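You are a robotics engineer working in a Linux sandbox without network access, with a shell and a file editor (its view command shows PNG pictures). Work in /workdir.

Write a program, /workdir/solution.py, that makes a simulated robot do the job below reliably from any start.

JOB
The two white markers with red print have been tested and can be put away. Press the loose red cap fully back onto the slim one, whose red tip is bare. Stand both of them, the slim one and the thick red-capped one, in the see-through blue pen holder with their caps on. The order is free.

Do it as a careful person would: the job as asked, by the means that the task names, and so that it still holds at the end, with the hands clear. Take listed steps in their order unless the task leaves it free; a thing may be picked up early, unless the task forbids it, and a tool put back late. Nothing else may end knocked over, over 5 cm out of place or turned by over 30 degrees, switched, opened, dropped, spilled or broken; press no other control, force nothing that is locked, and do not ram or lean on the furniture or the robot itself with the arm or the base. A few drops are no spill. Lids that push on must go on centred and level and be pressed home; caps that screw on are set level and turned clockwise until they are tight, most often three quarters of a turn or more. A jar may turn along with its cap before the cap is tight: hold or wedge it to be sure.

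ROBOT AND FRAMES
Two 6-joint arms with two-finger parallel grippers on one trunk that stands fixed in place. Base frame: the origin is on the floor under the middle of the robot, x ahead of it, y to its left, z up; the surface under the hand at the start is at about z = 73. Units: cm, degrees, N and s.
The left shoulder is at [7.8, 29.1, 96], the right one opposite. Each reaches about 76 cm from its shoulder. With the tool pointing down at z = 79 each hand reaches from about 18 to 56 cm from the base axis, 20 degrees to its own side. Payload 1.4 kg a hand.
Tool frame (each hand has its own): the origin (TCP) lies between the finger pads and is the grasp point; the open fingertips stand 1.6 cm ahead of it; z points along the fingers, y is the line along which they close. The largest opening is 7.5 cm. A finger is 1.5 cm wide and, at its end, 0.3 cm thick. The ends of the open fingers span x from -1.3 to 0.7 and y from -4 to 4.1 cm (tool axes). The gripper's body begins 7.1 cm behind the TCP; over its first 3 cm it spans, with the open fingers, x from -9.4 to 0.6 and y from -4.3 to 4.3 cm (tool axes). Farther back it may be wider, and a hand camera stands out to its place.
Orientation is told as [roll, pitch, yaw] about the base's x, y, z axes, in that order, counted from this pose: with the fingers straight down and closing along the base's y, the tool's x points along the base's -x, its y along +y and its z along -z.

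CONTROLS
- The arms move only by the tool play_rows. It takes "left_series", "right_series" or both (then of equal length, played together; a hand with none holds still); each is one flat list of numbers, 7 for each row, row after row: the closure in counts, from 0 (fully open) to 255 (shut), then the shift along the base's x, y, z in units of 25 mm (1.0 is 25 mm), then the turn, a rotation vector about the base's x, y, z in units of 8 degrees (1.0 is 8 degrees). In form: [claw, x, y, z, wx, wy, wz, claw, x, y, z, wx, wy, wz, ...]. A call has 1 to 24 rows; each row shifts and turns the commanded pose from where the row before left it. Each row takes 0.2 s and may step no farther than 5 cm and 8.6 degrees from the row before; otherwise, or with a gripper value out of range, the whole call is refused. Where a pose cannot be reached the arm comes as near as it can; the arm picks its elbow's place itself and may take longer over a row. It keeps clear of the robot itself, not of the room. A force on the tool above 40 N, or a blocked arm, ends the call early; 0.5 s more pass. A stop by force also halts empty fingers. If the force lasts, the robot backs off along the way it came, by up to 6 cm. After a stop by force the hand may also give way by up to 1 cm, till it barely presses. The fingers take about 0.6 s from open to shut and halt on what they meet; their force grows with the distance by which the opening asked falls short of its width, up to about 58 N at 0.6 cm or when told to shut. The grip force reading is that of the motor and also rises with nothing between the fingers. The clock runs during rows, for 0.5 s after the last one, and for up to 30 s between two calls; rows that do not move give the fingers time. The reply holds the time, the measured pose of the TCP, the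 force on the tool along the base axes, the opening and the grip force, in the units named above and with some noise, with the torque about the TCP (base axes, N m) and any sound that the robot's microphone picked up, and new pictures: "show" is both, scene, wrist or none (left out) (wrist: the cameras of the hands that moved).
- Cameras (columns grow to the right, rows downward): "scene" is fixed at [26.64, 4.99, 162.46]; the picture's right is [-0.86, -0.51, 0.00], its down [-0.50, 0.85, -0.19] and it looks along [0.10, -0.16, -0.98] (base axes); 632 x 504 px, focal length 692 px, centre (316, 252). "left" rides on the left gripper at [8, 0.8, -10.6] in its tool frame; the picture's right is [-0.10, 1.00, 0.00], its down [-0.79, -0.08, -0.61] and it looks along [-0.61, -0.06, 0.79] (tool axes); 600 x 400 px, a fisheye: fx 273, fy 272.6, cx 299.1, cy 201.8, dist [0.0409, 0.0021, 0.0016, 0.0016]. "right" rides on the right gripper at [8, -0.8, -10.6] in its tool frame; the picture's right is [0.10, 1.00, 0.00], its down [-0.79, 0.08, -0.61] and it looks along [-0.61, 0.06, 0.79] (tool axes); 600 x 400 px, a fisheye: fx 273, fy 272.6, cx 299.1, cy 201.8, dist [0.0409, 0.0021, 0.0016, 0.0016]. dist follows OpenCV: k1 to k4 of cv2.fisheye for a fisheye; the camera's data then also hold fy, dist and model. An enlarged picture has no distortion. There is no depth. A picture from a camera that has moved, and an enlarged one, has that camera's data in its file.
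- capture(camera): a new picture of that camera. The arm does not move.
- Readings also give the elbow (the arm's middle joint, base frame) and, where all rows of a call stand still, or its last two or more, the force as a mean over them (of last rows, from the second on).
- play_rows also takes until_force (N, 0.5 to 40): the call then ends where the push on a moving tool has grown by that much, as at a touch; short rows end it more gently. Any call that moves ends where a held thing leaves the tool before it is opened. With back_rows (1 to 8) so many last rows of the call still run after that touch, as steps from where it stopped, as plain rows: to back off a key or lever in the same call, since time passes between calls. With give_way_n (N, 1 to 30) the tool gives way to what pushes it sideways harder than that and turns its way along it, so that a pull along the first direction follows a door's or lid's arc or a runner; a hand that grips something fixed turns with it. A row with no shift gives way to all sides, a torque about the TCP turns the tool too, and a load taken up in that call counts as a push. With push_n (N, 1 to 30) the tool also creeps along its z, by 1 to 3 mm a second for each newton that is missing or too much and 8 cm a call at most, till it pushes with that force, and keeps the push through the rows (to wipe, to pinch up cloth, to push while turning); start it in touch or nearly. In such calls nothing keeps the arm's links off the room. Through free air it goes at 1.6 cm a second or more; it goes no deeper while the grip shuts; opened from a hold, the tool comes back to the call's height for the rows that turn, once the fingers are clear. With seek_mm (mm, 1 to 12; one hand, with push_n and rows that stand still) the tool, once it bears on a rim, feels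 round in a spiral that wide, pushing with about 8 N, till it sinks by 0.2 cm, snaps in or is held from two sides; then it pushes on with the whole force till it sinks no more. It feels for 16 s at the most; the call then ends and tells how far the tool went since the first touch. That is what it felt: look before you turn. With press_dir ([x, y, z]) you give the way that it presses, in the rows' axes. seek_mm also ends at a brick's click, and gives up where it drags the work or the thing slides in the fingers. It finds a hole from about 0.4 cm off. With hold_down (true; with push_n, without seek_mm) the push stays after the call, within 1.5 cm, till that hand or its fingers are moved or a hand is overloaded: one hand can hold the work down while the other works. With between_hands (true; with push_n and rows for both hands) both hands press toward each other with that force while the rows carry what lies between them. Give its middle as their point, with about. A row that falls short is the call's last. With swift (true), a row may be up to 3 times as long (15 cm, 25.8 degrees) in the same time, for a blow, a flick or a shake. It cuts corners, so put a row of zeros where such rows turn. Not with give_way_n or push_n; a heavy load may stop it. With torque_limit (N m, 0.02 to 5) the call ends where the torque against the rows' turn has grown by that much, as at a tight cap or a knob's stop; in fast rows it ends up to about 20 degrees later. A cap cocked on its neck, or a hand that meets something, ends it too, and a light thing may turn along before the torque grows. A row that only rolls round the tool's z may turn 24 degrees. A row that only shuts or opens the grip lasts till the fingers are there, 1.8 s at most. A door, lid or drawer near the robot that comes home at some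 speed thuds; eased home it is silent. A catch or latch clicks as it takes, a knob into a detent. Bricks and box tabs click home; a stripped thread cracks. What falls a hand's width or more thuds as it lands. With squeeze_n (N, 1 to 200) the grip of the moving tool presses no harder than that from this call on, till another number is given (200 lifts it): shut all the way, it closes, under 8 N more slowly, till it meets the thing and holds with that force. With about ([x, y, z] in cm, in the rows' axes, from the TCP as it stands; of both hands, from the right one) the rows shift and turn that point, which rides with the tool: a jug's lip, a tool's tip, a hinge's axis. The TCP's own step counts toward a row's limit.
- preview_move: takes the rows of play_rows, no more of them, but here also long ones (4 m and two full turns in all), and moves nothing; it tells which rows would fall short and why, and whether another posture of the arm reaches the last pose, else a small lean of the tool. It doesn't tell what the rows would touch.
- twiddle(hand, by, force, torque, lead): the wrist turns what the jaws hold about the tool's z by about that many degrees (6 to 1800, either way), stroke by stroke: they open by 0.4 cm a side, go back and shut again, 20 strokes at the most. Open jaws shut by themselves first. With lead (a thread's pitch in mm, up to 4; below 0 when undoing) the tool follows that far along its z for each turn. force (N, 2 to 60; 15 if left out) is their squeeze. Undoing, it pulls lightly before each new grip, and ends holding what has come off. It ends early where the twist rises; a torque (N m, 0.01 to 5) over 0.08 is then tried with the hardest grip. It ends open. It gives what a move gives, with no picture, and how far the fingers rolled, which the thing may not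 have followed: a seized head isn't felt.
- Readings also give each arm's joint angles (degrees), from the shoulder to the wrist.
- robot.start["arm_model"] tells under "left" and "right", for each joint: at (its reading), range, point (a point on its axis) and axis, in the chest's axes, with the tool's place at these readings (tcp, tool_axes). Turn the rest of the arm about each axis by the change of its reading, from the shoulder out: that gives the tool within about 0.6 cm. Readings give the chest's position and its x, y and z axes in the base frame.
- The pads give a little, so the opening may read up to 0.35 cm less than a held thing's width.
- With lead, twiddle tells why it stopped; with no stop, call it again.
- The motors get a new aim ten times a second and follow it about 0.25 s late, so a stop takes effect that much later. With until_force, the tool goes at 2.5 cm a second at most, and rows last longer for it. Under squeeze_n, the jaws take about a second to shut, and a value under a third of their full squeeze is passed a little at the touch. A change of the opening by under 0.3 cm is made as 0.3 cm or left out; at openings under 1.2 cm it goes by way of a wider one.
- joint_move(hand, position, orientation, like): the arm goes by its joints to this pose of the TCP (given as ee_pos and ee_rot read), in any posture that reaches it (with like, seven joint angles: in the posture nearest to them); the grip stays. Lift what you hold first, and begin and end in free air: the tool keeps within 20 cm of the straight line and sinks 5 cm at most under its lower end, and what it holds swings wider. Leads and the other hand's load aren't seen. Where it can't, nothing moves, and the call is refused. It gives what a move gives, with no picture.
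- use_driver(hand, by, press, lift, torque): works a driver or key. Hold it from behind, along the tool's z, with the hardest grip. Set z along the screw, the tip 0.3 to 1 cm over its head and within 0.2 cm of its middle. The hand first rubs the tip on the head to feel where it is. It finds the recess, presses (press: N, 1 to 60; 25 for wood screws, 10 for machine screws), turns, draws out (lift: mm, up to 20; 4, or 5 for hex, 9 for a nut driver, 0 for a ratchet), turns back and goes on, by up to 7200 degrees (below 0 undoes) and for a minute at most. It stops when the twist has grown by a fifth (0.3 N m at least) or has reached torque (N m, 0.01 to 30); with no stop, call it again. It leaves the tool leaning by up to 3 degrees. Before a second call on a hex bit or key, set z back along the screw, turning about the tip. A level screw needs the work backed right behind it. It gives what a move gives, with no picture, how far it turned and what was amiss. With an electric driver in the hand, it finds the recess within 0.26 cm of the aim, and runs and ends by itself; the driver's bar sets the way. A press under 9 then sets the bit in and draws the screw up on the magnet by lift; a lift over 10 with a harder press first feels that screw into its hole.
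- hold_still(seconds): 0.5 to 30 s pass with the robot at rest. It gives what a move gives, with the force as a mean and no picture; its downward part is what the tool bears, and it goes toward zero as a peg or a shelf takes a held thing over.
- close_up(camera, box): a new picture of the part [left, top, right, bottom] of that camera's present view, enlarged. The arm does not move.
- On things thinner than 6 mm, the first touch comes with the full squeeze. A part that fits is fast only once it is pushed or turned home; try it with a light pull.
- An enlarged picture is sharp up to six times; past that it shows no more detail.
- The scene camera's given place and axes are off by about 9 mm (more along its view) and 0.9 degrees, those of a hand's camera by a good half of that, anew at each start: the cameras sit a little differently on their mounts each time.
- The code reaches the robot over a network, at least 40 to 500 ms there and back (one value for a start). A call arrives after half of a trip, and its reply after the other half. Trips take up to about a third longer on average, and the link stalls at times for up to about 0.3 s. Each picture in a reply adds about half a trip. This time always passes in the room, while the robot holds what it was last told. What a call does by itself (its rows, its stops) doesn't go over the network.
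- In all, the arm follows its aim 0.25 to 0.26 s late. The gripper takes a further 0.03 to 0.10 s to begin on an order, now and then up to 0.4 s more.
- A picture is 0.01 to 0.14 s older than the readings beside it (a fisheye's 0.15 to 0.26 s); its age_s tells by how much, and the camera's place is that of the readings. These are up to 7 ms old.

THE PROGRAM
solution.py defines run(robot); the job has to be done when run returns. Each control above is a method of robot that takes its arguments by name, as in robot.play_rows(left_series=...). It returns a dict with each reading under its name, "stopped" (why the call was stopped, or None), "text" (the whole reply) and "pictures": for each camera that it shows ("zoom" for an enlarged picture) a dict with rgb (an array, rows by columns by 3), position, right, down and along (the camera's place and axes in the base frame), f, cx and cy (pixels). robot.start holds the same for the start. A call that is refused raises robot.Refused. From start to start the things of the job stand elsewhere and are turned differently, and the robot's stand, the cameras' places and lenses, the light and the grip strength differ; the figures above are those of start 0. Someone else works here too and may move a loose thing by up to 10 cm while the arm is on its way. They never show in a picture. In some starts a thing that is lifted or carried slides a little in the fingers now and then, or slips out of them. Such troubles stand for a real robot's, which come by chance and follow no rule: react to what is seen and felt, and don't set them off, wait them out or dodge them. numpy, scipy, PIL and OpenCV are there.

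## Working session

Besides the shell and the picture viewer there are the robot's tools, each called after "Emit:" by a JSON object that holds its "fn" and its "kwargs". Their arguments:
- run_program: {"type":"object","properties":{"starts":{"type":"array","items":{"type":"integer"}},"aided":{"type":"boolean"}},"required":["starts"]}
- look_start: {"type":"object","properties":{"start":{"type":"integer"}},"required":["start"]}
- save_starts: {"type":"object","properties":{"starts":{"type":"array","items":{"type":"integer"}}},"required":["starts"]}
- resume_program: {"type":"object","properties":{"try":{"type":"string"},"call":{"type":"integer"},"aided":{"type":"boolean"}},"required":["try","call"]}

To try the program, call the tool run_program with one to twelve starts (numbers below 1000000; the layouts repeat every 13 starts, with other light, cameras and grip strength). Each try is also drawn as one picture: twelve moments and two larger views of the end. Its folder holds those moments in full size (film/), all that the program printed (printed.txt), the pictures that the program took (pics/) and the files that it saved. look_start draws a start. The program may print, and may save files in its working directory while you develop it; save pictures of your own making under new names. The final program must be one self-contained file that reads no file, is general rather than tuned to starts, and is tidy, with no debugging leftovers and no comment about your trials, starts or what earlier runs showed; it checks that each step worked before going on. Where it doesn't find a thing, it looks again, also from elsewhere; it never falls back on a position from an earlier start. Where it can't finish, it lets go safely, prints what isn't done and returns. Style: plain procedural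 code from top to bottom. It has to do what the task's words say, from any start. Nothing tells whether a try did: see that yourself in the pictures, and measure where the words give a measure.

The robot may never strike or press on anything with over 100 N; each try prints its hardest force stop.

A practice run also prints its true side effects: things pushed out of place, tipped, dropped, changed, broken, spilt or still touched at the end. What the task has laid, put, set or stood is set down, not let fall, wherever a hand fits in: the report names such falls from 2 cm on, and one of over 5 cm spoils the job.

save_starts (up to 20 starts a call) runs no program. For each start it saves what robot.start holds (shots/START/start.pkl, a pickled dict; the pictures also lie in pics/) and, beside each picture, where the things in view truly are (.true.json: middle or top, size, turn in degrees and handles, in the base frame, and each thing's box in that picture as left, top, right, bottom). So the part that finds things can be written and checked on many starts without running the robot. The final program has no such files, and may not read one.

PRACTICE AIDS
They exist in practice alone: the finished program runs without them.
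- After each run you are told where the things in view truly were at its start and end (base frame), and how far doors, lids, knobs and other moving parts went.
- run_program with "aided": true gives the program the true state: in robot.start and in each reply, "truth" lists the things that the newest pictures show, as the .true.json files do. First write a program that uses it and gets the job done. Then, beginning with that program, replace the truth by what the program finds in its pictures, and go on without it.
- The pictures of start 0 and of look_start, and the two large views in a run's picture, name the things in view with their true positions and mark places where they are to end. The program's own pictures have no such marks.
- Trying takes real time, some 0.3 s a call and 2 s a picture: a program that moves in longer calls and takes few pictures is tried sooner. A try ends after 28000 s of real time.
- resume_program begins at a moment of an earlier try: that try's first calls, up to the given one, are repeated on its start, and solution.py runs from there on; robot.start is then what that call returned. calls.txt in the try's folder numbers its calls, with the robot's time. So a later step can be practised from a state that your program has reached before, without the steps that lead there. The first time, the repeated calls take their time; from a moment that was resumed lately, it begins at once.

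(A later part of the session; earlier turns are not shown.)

```bash
cd /workdir && cat src/a_base.py src/dbg.py src/b_vision.py
```

```text
"""Cap the slim red marker, then stand it and the thick red marker in the blue pen holder."""
import cv2
import numpy as np
from scipy.spatial.transform import Rotation

UP = np.array([0.0, 0.0, 1.0])
DOWN = np.diag([-1.0, 1.0, -1.0])
HANDS = ("left", "right")
LEFTWARD = {"left": 1, "right": -1}
JOINTS = [0, 1, 3, 4, 5, 6]
SLACK = np.array([0.4, 1.0, 0.9, 0.8, 0.4, 0.3])  # degrees of aim that friction takes from a joint that turns back
STIFFNESS = np.array([80.0, 80.0, 80.0, 10.0, 10.0, 10.0])  # of the joints, N m per radian
DESK = 73.0
PLATE_EDGE, PLATE_TOP = 18.5, 85.0  # the plate that the arms stand on, with room to spare
RIGHT_LIMIT = -41.5  # the hands stay left of this, off the wall
HOLDER_RADIUS, RIM, HOLDER_FLOOR = 4.45, DESK + 10.9, DESK + 0.4
SPOKES, SPOKE_LENGTH = np.array([0.0, 90.0, 174.3, 264.7]), 4.2  # the top edges of the holder's dividers
CAP_LENGTH, CLIP = 4.3, 1.3  # the pocket clip begins this far from the cap's mouth
CLEAR, SHOULDER, NECK, NIB = 8.7, 9.3, 10.5, 12.7  # slim marker, cm from its butt; CLEAR is just past the fingers

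# Round things as pieces (from, to, radius at from, radius at to, colour), butt or mouth first.
RED, PALE, EITHER = 0, 1, 2
SLIM_BODY = [(0.0, 0.45, 0.57, 0.57, PALE), (0.45, 8.7, 0.65, 0.65, EITHER), (8.7, SHOULDER, 0.65, 0.65, PALE)]
SHAPES = {
    "bare": SLIM_BODY + [(SHOULDER, 9.7, 0.47, 0.47, PALE), (9.7, 9.95, 0.52, 0.52, PALE), (9.95, NECK, 0.47, 0.47, PALE),
                         (NECK, 11.3, 0.47, 0.31, PALE), (11.3, 11.83, 0.31, 0.3, PALE), (11.83, NIB, 0.14, 0.1, RED)],
    "slim": SLIM_BODY + [(SHOULDER, SHOULDER + CAP_LENGTH, 0.69, 0.635, RED)],
    "thick": [(0.0, 0.6, 0.77, 0.77, PALE), (0.6, 3.0, 0.84, 0.84, EITHER), (3.0, 9.4, 0.84, 0.84, PALE),
              (9.4, 13.85, 0.89, 0.825, RED)],
    "cap": [(0.0, CAP_LENGTH, 0.69, 0.635, RED)],
}
LENGTH = {name: pieces[-1][1] for name, pieces in SHAPES.items()}
RADIUS = {"bare": 0.65, "slim": 0.65, "thick": 0.85, "cap": 0.66}

# The edge of a fully open finger as the hand's camera sees it, in the tool frame.
FINGER = np.array([(0.85, 5.73, -4.81), (0.9, 4.32, -1.61), (0.88, 3.88, 1.03), (0.72, 3.68, 1.21),
                   (-0.25, 3.63, 1.04), (-1.99, 3.67, -0.86), (-4.0, 3.78, -3.32)])

# How well an outline has to fit a picture, from 0 to 1.
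SURE, FOUND, SEEN, AS_EXPECTED, PARTLY_HIDDEN = 0.7, 0.6, 0.45, 0.3, 0.22

ROUNDS, TRIES = 2, 6  # through the whole job, and for each step in a round

state = {}


# ---------------------------------------------------------------- geometry

def unit(v):
    v = np.asarray(v, float)
    return v / (np.linalg.norm(v, axis=-1, keepdims=True) + 1e-12)


def turn(axis, degrees):
    return Rotation.from_rotvec(unit(axis) * np.radians(degrees)).as_matrix()


def turn_vector(R):
    return np.degrees(Rotation.from_matrix(R).as_rotvec())


def heading(degrees):
    a = np.radians(degrees)
    return np.stack([np.cos(a), np.sin(a), np.zeros_like(a)], -1)


def azimuth(v):
    return float(np.degrees(np.arctan2(v[1], v[0])))


def angle(a, b):
    return float(np.degrees(np.arccos(np.clip(unit(a) @ unit(b), -1, 1))))


def across(v, axis):
    """The part of v that is square to the unit vector axis."""
    return v - axis * np.sum(v * axis, -1, keepdims=True)


def frame(axis, normal):
    """Columns: the axis, the normal made square to it, and the third direction."""
    normal = unit(across(np.asarray(normal, float), axis))
    return np.c_[axis, normal, np.cross(axis, normal)]


def aligning(a, b):
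    """The least rotation that takes direction a to direction b."""
    return turn(np.cross(a, b) + 1e-12, angle(a, b))


def ramp(v, low, high):
    return np.clip((v - low) / (high - low), 0, 1)


def segment_distance(points, a, b):
    t = np.clip((points - a) @ (b - a) / ((b - a) @ (b - a) + 1e-9), 0, 1)
    return np.linalg.norm(points - a - t[..., None] * (b - a), axis=-1)


def make_thing(name, foot, axis, score=1.0):
    return {"name": name, "foot": np.array(foot, float), "axis": unit(axis), "score": score}


def along(thing, s):
    return thing["foot"] + thing["axis"] * s


def middle(thing):
    return along(thing, LENGTH[thing["name"]] / 2)


def ends(thing):
    return [thing["foot"], along(thing, LENGTH[thing["name"]])]


def stands(thing):
    return abs(thing["axis"][2]) > 0.7


def to_base(thing, pose):
    return dict(thing, foot=pose[0] + pose[1] @ thing["foot"], axis=pose[1] @ thing["axis"])


def to_tool(thing, pose):
    return dict(thing, foot=pose[1].T @ (thing["foot"] - pose[0]), axis=pose[1].T @ thing["axis"])


np.set_printoptions(precision=2, suppress=True, linewidth=200)
import re
VERBOSE = [0]
FITDIR = [""]
def debug(*a):
    with open("log.txt" if not FITDIR[0] else "/dev/stdout", "a") as f:
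        print(f"[{state['reply']['time']:.0f}|{state.get('calls', 0)}]", *[np.round(x, 2) if isinstance(x, (float, np.floating)) else re.sub(r"(\d\.\d\d)\d+", r"\1", re.sub(r"np.float64|array|'|\n *", "", str(x))) for x in a], file=f)
def debug_count(reply=None):
    state["calls"] = state.get("calls", 0) + 1
    if reply is not None:
        state["truth"] = reply.get("truth", [])
def debug_reply(hand, r):
    debug_count()
    if r["stopped"]:
        debug("STOP", r["stopped"])
    if state["calls"] == 1:
        debug("KEYS", list(r))
    extra = [l for l in r["text"].split("\n") if not l.startswith(("time", "left_", "right_", "stops so far", "chest", "left joints", "right joints"))]
    if extra:
        debug("TEXT", extra)
    if VERBOSE[0]:
        p, R = hand_pose(hand); pc, Rc = state["aim"][hand]
        debug("   ", hand, p, "lag", p - pc, turn_vector(R @ Rc.T), "F", np.array(r[hand + "_ft_force"]), "gap", r[hand + "_finger_gap"])
def debug_verbose(v):
    VERBOSE[0] = v
def show(t):
    return t and f"{t['name']} mid {middle(t)} axis {t['axis']} score {t['score']:.2f}"
def debug_fit(view, things, tag):
    im = np.ascontiguousarray(view["rgb"][:, :, ::-1]).copy()
    im = np.clip(im.astype(float) * min(2.0, 130 / view["level"]), 0, 255).astype(np.uint8)
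    for t in things:
        if "top" in t:
            pts = t["top"] + cross_marks() @ (aligning(UP, t["axis"]) @ turn(UP, t["spin"])).T
        else:
            pr = outline(t["name"], 0.3)
            c = t["foot"] + pr[:, :1] * t["axis"]; d = unit(c - view["position"]); n = unit(np.cross(t["axis"], d)); f = np.cross(t["axis"], n)
            away = np.where((pr[:, 5] > 0) | (pr[:, 3] * (d @ t["axis"]) > 0), 1, -1)
            pts = c + pr[:, 1:2] * (pr[:, 2:3] * n + (np.abs(pr[:, 3]) * away)[:, None] * f)
        for u, v in project(view, pts):
            if abs(u) < 5000 and abs(v) < 5000:
                cv2.circle(im, (int(u * 16), int(v * 16)), 18, (0, 255, 0), -1, cv2.LINE_AA, 4)
    n = FITDIR[1] = FITDIR[1] + 1
    cv2.putText(im, f"{n} c{state.get('calls', 0)} " + tag + " " + " ".join(f"{t['score']:.2f}" for t in things), (5, im.shape[0] - 8), 0, 0.8, (0, 255, 255), 2)
    cv2.imwrite(f"{FITDIR[0]}fit_{n:03d}_{tag}.jpg", im)
FITDIR.append(0)
def debug_truth(*names):
    short = {"red ink permanent marker": "thick", "red ink slim permanent marker": "slim", "slim permanent marker cap": "cap", "pen holder": "holder"}
    out = [f"{short[t['name']]} {t['centre']} y{t['yaw']:.0f} t{t['tilt']}" for t in state.get("truth", []) if t["name"] in short and any(n in t["name"] for n in names) and "centre" in t and (t["centre"][0] < 58.5 or "cap" not in t["name"])]
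    if out:
        debug("TRUTH", "; ".join(out))
def debug_save(tag, **more):
    import pickle
    keep = {k: v for k, v in state.items() if k not in ("robot", "view", "reply", "truth")}
    pickle.dump(dict(keep, **more), open(f"state_{state.get('calls', 0):03d}_{tag}.pkl", "wb"))

EDGES = [None]
def debug_edges(*a):
    EDGES[0] = a

def debug_args(view, *a):
    import pickle
    if not FITDIR[0]:
        pickle.dump((np.array(view["position"]), float(view["cx"]), float(view["f"]), int(view["rgb"][::7, ::7].astype(int).sum()), a), open(f"arg_{FITDIR[1] + 1:03d}.pkl", "wb"))
def debug_steer(hand, pose, start):
    if VERBOSE[0] >= 0:
        p, R = hand_pose(hand)
        debug("      steer", hand[0], "by", pose[0] - start[0], "off", p - pose[0], round(float(np.linalg.norm(turn_vector(R @ pose[1].T))), 1), "lag", state["aim"][hand][0] - p, "w", np.round(np.diff(state["slack"][hand], axis=0)[0], 1), "Fz", state["reply"][hand + "_ft_force"][2])


# ---------------------------------------------------------------- pictures

def camera_axes(view):
    return np.array([view["right"], view["down"], view["along"]], float)


def project(view, points):
    c = (np.asarray(points, float) - view["position"]) @ camera_axes(view).T
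    x, y, z = c[..., 0], c[..., 1], c[..., 2]
    if view.get("model") == "fisheye":
        r = np.hypot(x, y) + 1e-9
        t = np.arctan2(r, z)
        k, t2 = view["dist"], t * t
        scale = t * (1 + t2 * (k[0] + t2 * (k[1] + t2 * (k[2] + t2 * k[3])))) / r
    else:
        scale = 1 / np.maximum(z, 1e-3)
    return np.stack([view["cx"] + view["f"] * scale * x, view["cy"] + view.get("fy", view["f"]) * scale * y], -1)


def on_plane(view, pixel, height):
    """Where the ray through a pixel meets the level plane at that height; None if it does not."""
    x, y = (pixel[0] - view["cx"]) / view["f"], (pixel[1] - view["cy"]) / view.get("fy", view["f"])
    ray = np.array([x, y, 1.0])
    if view.get("model") == "fisheye":
        r = np.hypot(x, y) + 1e-9
        t = r
        for _ in range(5):
            t = r / np.polyval([*view["dist"][::-1], 1], t * t)
        ray = np.array([x / r * np.sin(t), y / r * np.sin(t), np.cos(t)])
    ray = unit(ray @ camera_axes(view))
    if ray[2] > -0.2:
        return None
    return view["position"] + ray * (height - view["position"][2]) / ray[2]


def in_picture(view, points, border=0):
    pixels = project(view, points)
    size = np.array(view["rgb"].shape[1::-1])
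    return np.all((pixels >= border) & (pixels <= size - 1 - border), -1)


def make_view(picture):
    """A picture with its maps: kind (red, pale, either), tone (brightness, two hues), blue and wood."""
    view = dict(picture, position=np.array(picture["position"], float), blurred={})
    r, g, b = cv2.split(cv2.GaussianBlur(picture["rgb"].astype(np.float32), (0, 0), 0.6))
    wood = (b < 0.6 * g) & (r > 0.95 * g) & (r < 1.75 * g) & (r > 25)
    level = float(np.median(r[wood])) if wood.mean() > 0.03 else 90.0
    red = ramp((r - g - 0.6 * np.maximum(g - b, 0) - 1.8 * np.maximum(b - g, 0)) / (r + 12), 0.12, 0.34)
    pale = ramp(np.minimum(b, r * 1.25) / (np.maximum(r, b / 1.25) + 5), 0.45, 0.75) * ramp(g / level, 0.35, 0.7)
    pale *= (1 - red) * ramp(r / (g + 5), 1.65, 1.35)
    teal = ramp((b - r) / (b + 25), 0.05, 0.17) * ramp((g - r) / (b + 25), 0.02, 0.1) * ramp(g / (b + 1), 0.55, 0.68)
    view["kind"] = np.dstack([red, pale, np.minimum(red + pale, 1)])
    view["tone"] = np.dstack([np.log(r + g + 25), 1.5 * np.log((b + 20) / (g + 20)), 1.5 * np.log((r + 20) / (g + 20))])
    view["blue"] = teal
    view["wood"] = wood.astype(np.float32)
    view["level"] = level
    return view


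def pixel_size(view, point):
    """Centimetres to a pixel at that point."""
    offset = point - view["position"]
    if view.get("model") == "fisheye":
        return np.linalg.norm(offset) / view["f"]
    return abs(offset @ view["along"]) / view["f"]


def sample(view, maps, points, blur):
    """The values of these maps at points in space, blurred by so many pixels."""
    step = int(np.clip(np.round(2 * np.log2(max(blur, 0.1))), -2, 9))
    pixels = project(view, points).astype(np.float32)
    values = []
    for name in maps:
        if (name, step) not in view["blurred"]:
            view["blurred"][name, step] = cv2.GaussianBlur(view[name].astype(np.float32), (0, 0), 2 ** (step / 2))
        values.append(cv2.remap(view["blurred"][name, step], pixels[..., 0], pixels[..., 1], cv2.INTER_LINEAR,
                                borderMode=cv2.BORDER_REPLICATE))
    return values


def level_grid(xs, ys, height):
    x, y = np.meshgrid(xs, ys, indexing="ij")
    return np.dstack([x, y, np.full(x.shape, height)])


def optimise(score, spread, bands, first, prior=0.004):
    """Maximise score(offsets, band) by narrowing a cloud of guesses, band by band."""
    rng = np.random.default_rng(0)
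    spread = np.asarray(spread, float)
    n = len(spread)
    mean, root = np.zeros(n), np.eye(n)
    for i, band in enumerate(bands):
        for j in range(7 if i < len(bands) - 1 else 11):
            z = mean + rng.standard_normal((first if i + j == 0 else 220, n)) @ root.T
            z[0] = mean
            best = z[np.argsort(prior * np.sum(z * z, 1) - score(z * spread, band))[:24]]
            offsets = best - (mean if i + j else best[:6].mean(0))
            covariance = offsets.T @ offsets / len(best)
            if i + j:
                covariance = 0.75 * covariance + 0.25 * root @ root.T
            mean, root = best[:12 if i + j else 6].mean(0), np.linalg.cholesky(covariance + 1e-8 * np.eye(n))
        root = root * 1.5
    return mean * spread, float(score(mean[None] * spread, bands[-1])[0])


def mount_error(view, pose):
    """How far a hand's camera sits from its given place, in the tool frame, by where it sees the dark open fingers."""
    edge = np.concatenate([a + (b - a) * (np.arange(8)[:, None] + 0.5) / 8 for a, b in zip(FINGER, FINGER[1:])])
    ways, mirror = np.repeat(np.diff(FINGER, axis=0), 8, 0), np.array([1, -1, 1])
    points = pose[0] + np.r_[edge, edge * mirror] @ pose[1].T
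    outward = unit(np.cross(points - view["position"], np.r_[ways, -ways * mirror] @ pose[1].T))
    pixel = pixel_size(view, pose[0])

    def contrast(x, band):
        shifted = points - (x @ pose[1].T)[:, None]
        outer, inner = (sample(view, ["rgb"], shifted + side * band * outward, 0.5 * band / pixel)[0].sum(-1) for side in (1, -1))
        return np.mean((outer - inner) / (outer + inner + 30), 1)

    error, score = optimise(contrast, [0.4] * 3, [0.4, 0.2, 0.1, 0.06], 800, 0.001)
    debug("mount", error, score)
    return error if score > 0.25 else np.zeros(3)


# ---------------------------------------------------------------- markers and the cap in a picture

def outline(name, spacing):
    """Probes on a shape's outline: s, radius, sideways part, part along the axis, colour, is a seam, weight."""
    pieces = SHAPES[name]
    probes = []
    for s0, s1, r0, r1, colour in pieces:
        n = max(1, int(round((s1 - s0) / spacing)))
        weight = (s1 - s0) / n * (2 if r0 < 0.2 else 1)
        for t in (np.arange(n) + 0.5) / n:
            probes += [(s0 + t * (s1 - s0), r0 + t * (r1 - r0), side, 0, colour, 0, weight) for side in (-1, 1)]
    rims = [(0.0, pieces[0][2], -1, pieces[0][4], 0), (pieces[-1][1], pieces[-1][3], 1, pieces[-1][4], 0)]
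    if len(pieces) > 1:
        rims.append((pieces[-1][0], pieces[-1][2], -1, RED, 1))
    for s, radius, way, colour, seam in rims:
        for a in np.radians([-40, -15, 15, 40]):
            probes.append((s, radius, np.sin(a), way * np.cos(a), colour, seam, 0.35 if radius < 0.2 or name == "cap" else 0.7))
    return np.array(probes)


def outline_points(view, probes, feet, axes):
    """For each guess and each probe: the point on the outline as this camera sees it, and the way out there."""
    s, radius, side, end, _, seam = (probes[:, i][None, :, None] for i in range(6))
    axes = axes[:, None]
    centres = feet[:, None] + axes * s
    rays = unit(centres - view["position"])
    sideways = unit(np.cross(axes, rays))
    away = np.where((seam > 0) | (end * np.sum(axes * rays, -1, keepdims=True) > 0), 1, -1)
    points = centres + radius * (side * sideways + np.abs(end) * away * np.cross(axes, sideways))
    flat = np.where(end == 0, 1, np.abs(np.sum(axes * rays, -1, keepdims=True)))
    return points, unit(flat * side * sideways + end * np.cross(rays, sideways))


def outline_scores(view, probes, feet, axes, band):
    """For each guess and each probe: is there an edge, with the thing's colour on its inner side?"""
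    points, normals = outline_points(view, probes, feet, axes)
    pixel = pixel_size(view, points[0].mean(0))
    band = max(band, 1.2 * pixel)
    depth = np.minimum(band, np.maximum(probes[:, 1], 0.3 * np.abs(probes[:, 3])))[:, None]
    inner, inner_tone = sample(view, ("kind", "tone"), points - normals * depth, 0.5 * band / pixel)
    outer, outer_tone = sample(view, ("kind", "tone"), points + normals * band, 0.5 * band / pixel)
    index, colour = np.arange(len(probes)), probes[:, 4].astype(int)
    inner, outer = inner[:, index, colour], outer[:, index, colour]
    step = np.maximum(np.linalg.norm(inner_tone - outer_tone, axis=-1) - 0.08, 0)
    edge = step / (step + 0.25) * np.where(colour == RED, 0.7 * inner, 0.35 + 0.55 * inner)
    return edge + (1 - edge) * np.maximum(inner - outer, 0)


def snap_to_edges(view, probes, placed, x, spread):
    """Refine the offsets x by least squares on the picture's nearest edges, with the spread as what was known before."""
    for _ in range(3):
        nudged = x + np.r_[np.zeros((1, len(x))), np.diag(0.01 * spread)]
        points, normals = outline_points(view, probes, *placed(nudged))
        pixel = pixel_size(view, points[0].mean(0))
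        reach = max(0.13, 3 * pixel)
        steps = np.linspace(-reach, reach, 25)
        profile = sample(view, ["rgb"], points[0][:, None] + normals[0][:, None] * steps[:, None], 0.012 / pixel + 0.5)[0]
        slope = np.linalg.norm(np.gradient(profile, axis=1), axis=-1) * np.cos(steps / reach)
        peak = np.maximum(slope - 0.65 * slope.max(1, keepdims=True), 0) + 1e-9
        misses = peak @ steps / peak.sum(1)
        trust = probes[:, 6] / probes[:, 6].sum() * outline_scores(view, probes, *placed(x[None]), 0.12)[0]
        # The last unknown is by how much all edges seem to lie too far out.
        slopes = np.c_[100 * np.sum((points[1:] - points[0]) * normals[0], -1).T, np.full(len(probes), 0.012)]
        before, step, noise = np.r_[x / (spread + 1e-9), 0], np.zeros(len(x) + 1), 0.015 + 0.4 * pixel
        for _ in range(5):
            weights = 12 * trust / (noise ** 2 + 0.5 * (misses - slopes @ step) ** 2)
            step = np.linalg.solve(slopes.T * weights @ slopes + np.eye(len(step)), slopes.T * weights @ misses - before)
        x = x + step[:-1] * spread
    debug_edges(probes, misses - slopes[:, :-1] @ step[:-1], trust)
    return x


def fit_thing(view, guess, shift, swing, bands, normal=None, span=None, pivot=None):
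    """Fit a shape to a picture, or only its part within span.

    shift: the spread of its place (cm) along its axis, along normal and square to both;
    swing: the spread of its axis (degrees) in the last two directions, about pivot. normal is level if left out."""
    debug_args(view, guess, shift, swing, bands, normal, span, pivot)
    name, axis = guess["name"], guess["axis"]
    span = span or (0, LENGTH[name])
    probes = outline(name, (span[1] - span[0]) / 26)
    keep = (probes[:, 0] >= span[0]) & (probes[:, 0] <= span[1])
    shown = keep & in_picture(view, guess["foot"] + probes[:, :1] * axis, 3)
    if probes[shown, 6].sum() < 0.4 * probes[keep, 6].sum():
        return dict(guess, score=0.0)
    probes = probes[shown]
    weights = probes[:, 6] / probes[:, 6].sum()
    pivot = pivot or weights @ probes[:, 0]
    if normal is None:
        normal = [0, 1, 0] if stands(guess) else np.cross(UP, axis)
    directions, spread = frame(axis, normal).T, np.array([*shift, *swing], float)

    def placed(x):
        axes = unit(axis + np.radians(x[:, 3:]) @ directions[1:])
        return along(guess, pivot) + x[:, :3] @ directions - pivot * axes, axes

    def scores(x, band):
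        return outline_scores(view, probes, *placed(x), band) @ weights

    x, score = optimise(scores, spread, bands, 1500 if max(shift) < 1 else 4000)
    snapped = snap_to_edges(view, probes, placed, x, spread)[None]
    feet, axes = placed(snapped if scores(snapped, bands[-1])[0] > 0.75 * score else x[None])
    debug_fit(view, [make_thing(name, feet[0], axes[0], score)], name)
    return make_thing(name, feet[0], axes[0], score)


def fit_upright_marker(view, guess):
    """Fit a marker that hangs by its cap: first the red seam, then the white body, which may hardly stand out."""
    name, seam = guess["name"], SHAPES[guess["name"]][-1][0]
    normal = frame(guess["axis"], np.cross(UP, along(guess, seam) - view["position"]))[:, 1]
    cap = fit_thing(view, guess, [1.3, 1.6, 0.0], [1, 0], [0.8, 0.45, 0.25, 0.12], normal, (seam, seam + 1.5))
    axes = unit(guess["axis"] + np.radians(np.arange(-12, 12.1, 0.25))[:, None] * normal)
    feet, probes = along(cap, seam) - seam * axes, outline(name, 0.4)
    probes = probes[probes[:, 0] < seam]
    edges = outline_scores(view, probes, feet, axes, 0.12) @ probes[:, 6] / probes[:, 6].sum()
    # Unlike the clutter behind it, the body looks the same all along.
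    spines = feet[:, None] + axes[:, None] * np.arange(0.5, seam - 0.3, 0.3)[:, None]
    tones = [sample(view, ["tone"], spines + d * normal, 0.06 / pixel_size(view, feet[0]))[0] for d in (-0.45, 0, 0.45)]
    clutter = ramp(np.linalg.norm(np.diff(tones, axis=2), axis=-1), 0.05, 0.3).mean((0, 2))
    best = np.argmax(edges - 0.5 * clutter)
    guess = make_thing(name, feet[best], axes[best])
    marker = fit_thing(view, guess, [0.08, 0.06, 0.6], [0.4, 1], [0.12, 0.08], normal, (0, seam + 1.5), seam)
    debug("   seam", cap["score"], "body", marker["score"])
    return marker if cap["score"] > SEEN else dict(marker, score=0.0)


def mouth_first(view, cap):
    """The lying cap with its axis from the wider end, its mouth, to the closed one."""
    sideways = unit(np.cross(cap["axis"], middle(cap) - view["position"]))
    radii = np.linspace(0.45, 0.85, 41)
    widths = []
    for stations in (np.linspace(0.1, 0.25, 5), CAP_LENGTH - np.linspace(0.1, 0.25, 5)):
        lines = [along(cap, stations[:, None, None]) + side * sideways * radii[:, None] for side in (-1, 1)]
        slopes = [np.linalg.norm(np.gradient(sample(view, ["tone"], line, 1)[0][..., 1:].mean(0), axis=0), axis=-1) for line in lines]
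        widths.append(sum(radii[np.argmax(slope)] for slope in slopes))
    debug("   widths", widths)
    return cap if widths[0] >= widths[1] else dict(cap, foot=along(cap, CAP_LENGTH), axis=-cap["axis"])


def clip_direction(view, cap):
    """The way from a standing cap's axis to its clip, whose top shows as a red speck with two sharp sides."""
    ring = heading(np.arange(0, 360, 3.0))
    points = along(cap, 3.9) + np.linspace(0.65, 0.95, 9)[:, None, None] * ring
    red = sample(view, ["rgb"], points, 0.02 / pixel_size(view, cap["foot"]))[0] @ [1, -1, 0]
    rise = np.roll(red, -1, 1) - np.roll(red, 1, 1)
    return ring[np.argmax(np.maximum(np.minimum(np.roll(rise, 5, 1), -np.roll(rise, -5, 1)), 0).mean(0))]


def red_spots(view, height):
    """Places at that height where the picture shows something red, the largest first."""
    _, _, stats, centres = cv2.connectedComponentsWithStats((view["kind"][..., RED] > 0.55).astype(np.uint8))
    spots = []
    for i in 1 + np.argsort(-stats[1:, 4]):
        point = on_plane(view, centres[i], height)
        if point is not None and 12 < point[0] < 75 and abs(point[1]) < 50:
            if stats[i, 4] >= 2 and 0.06 < stats[i, 4] * pixel_size(view, point) ** 2 < 16:
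                spots.append(point)
    return spots[:14]


def rough_guesses(view, name, standing):
    """Likely places of a thing on the desk, one for each red spot, the best first."""
    probes = outline(name, 0.7)
    weights = probes[:, 6] / probes[:, 6].sum()
    guesses = []
    for spot in red_spots(view, DESK + (CAP_LENGTH / 2 if standing else RADIUS[name])):
        if standing:
            feet = spot + level_grid(np.linspace(-1, 1, 9), np.linspace(-1, 1, 9), -CAP_LENGTH / 2).reshape(-1, 3)
            axes = np.tile(UP, (len(feet), 1))
        else:
            a, s, d = map(np.ravel, np.meshgrid(np.arange(0, 360, 5.0), np.arange(0.2, LENGTH[name], 0.6), [-0.2, 0.2]))
            axes = heading(a)
            feet = spot - axes * s[:, None] + heading(a + 90) * d[:, None]
        scores = outline_scores(view, probes, feet, axes, 0.4) @ weights
        best = int(np.argmax(scores))
        guesses.append(make_thing(name, feet[best], axes[best], float(scores[best])))
    distinct = []
    for guess in sorted(guesses, key=lambda g: -g["score"]):
        if all(np.linalg.norm(middle(guess) - middle(other)) > 1.5 for other in distinct):
            distinct.append(guess)
    return distinct


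# ---------------------------------------------------------------- the holder and the free desk in a picture

def blue_spots(view):
    """Places where the picture shows much of the holder's blue, the bluest first."""
    grid = level_grid(np.arange(15, 80, 0.5), np.arange(-45, 45, 0.5), RIM - 2)
    blue = sample(view, ["blue"], grid, 0.5)[0] * in_picture(view, grid)
    density = cv2.GaussianBlur(blue, (0, 0), 4)
    peaks = np.argwhere((density == cv2.dilate(density, np.ones((17, 17)))) & (density > 0.05))
    return [grid[i, j] + 2 * UP for i, j in sorted(peaks, key=lambda at: -density[tuple(at)])[:3]]


def cross_marks():
    """Points on the dividers' top edges, from the middle of the holder's rim."""
    spokes = [heading(a) * r for a in SPOKES for r in np.linspace(0.7, 3.8, 8)]
    return np.array(spokes + [heading(a + side) * SPOKE_LENGTH for a in SPOKES for side in (-8, -5, 5, 8)])


def blue_lines(view, pixel):
    """A map of thin bright lines in the picture's bluest part. Both are judged against the strongest that it shows."""
    def strongest(values, area):
        return np.sort(values, None)[-int(area / pixel ** 2)]

    r, g, b = cv2.split(cv2.GaussianBlur(view["rgb"].astype(np.float32), (0, 0), max(0.6, 0.04 / pixel)))
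    teal = np.minimum(b - r, 1.6 * (g - r)) / (b + 25)
    blue = ramp(teal - np.clip(strongest(teal, 3) - 0.2, 0.02, 0.18), 0, 0.08)
    sheen = np.log(15 + np.minimum(np.minimum(b, 1.4 * g), 0.6 * b + 3 * np.maximum(b - r, 0)))
    disc = cv2.getStructuringElement(cv2.MORPH_ELLIPSE, (max(5, int(0.45 / pixel) | 1),) * 2)
    lines = cv2.morphologyEx(sheen, cv2.MORPH_TOPHAT, disc) * cv2.dilate(blue, disc)
    lines = ramp(lines / max(strongest(lines, 1), 0.1), 0.08, 0.35)
    lines = np.maximum(lines - cv2.GaussianBlur(lines, (0, 0), 0.6 / pixel), 0)
    return np.pad(lines[1:-1, 1:-1], 1)


def fit_holder(view, centre, reach, doubt, known_spin=None):
    """The middle of the holder's rim, its turn and its axis, from the thin blue lines of the dividers' top edges.

    doubt: the spread of the camera's tilt (degrees)."""
    debug_args(view, centre, reach, doubt, known_spin)
    pixel, marks = pixel_size(view, centre), cross_marks()
    view = dict(view, lines=blue_lines(view, pixel), blurred={})

    def match(points, band):
        return np.tanh(2.5 * np.sqrt(band / 0.05) * sample(view, ["lines"], points, band / pixel)[0]).mean(1)

    offsets = np.arange(-reach, reach, 0.25)
    grid = level_grid(centre[0] + offsets, centre[1] + offsets, RIM).reshape(-1, 3)
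    spins = np.arange(0, 90, 4.0) if known_spin is None else known_spin + np.arange(-12, 13, 4.0)
    scores = np.array([match(grid[:, None] + marks[:32] @ turn(UP, spin).T, 0.1) for spin in spins])
    starts, best = [], None
    for _ in range(3):
        i, j = np.unravel_index(np.argmax(scores), scores.shape)
        starts += [(grid[j], spins[i] + quarter) for quarter in ((0, 90, 180, 270) if known_spin is None else [0])]
        scores[:, np.linalg.norm(grid - grid[j], axis=1) < 0.7] = 0
    for top, spin in starts:
        shifts = np.array([[1, 0, 0], [0, 1, 0], unit(top - view["position"])])

        def score(x, band):
            R = Rotation.from_rotvec(np.radians(x[:, 3:])).as_matrix() @ turn(UP, spin)
            points = (top + x[:, :3] @ shifts)[:, None] + marks @ R.transpose(0, 2, 1)
            return (match(points, band) + sample(view, ["lines"], points, 1.5 * band / pixel)[0].mean(1)) / 1.5

        x, value = optimise(score, [0.2, 0.2, 2, doubt, doubt, 3], [0.2, 0.1, 0.05], 800)
        if best is None or value > best["score"]:
            best = {"top": top + x[:3] @ shifts, "spin": spin + x[5], "score": value,
                    "axis": Rotation.from_rotvec(np.radians([x[3], x[4], 0])).apply(UP)}
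    debug_fit(view, [best], "holder")
    return best


def free_desk(view, things):
    """For cells of half a centimetre, the distance to the nearest one that is neither bare desk nor one of these things."""
    wood = view["wood"].copy()
    for thing in things:
        a, b = project(view, ends(thing)).astype(int).tolist()
        cv2.line(wood, a, b, 1.0, int(3.4 / pixel_size(view, thing["foot"])))
    grid = level_grid(np.arange(0, 80, 0.5), np.arange(-50, 50, 0.5), DESK)
    bare = sample({**view, "wood": wood, "blurred": {}}, ["wood"], grid, 0.4 / pixel_size(view, grid[70, 100]))[0] > 0.5
    return 0.5 * cv2.distanceTransform((bare & in_picture(view, grid)).astype(np.uint8), cv2.DIST_L2, 5)
```

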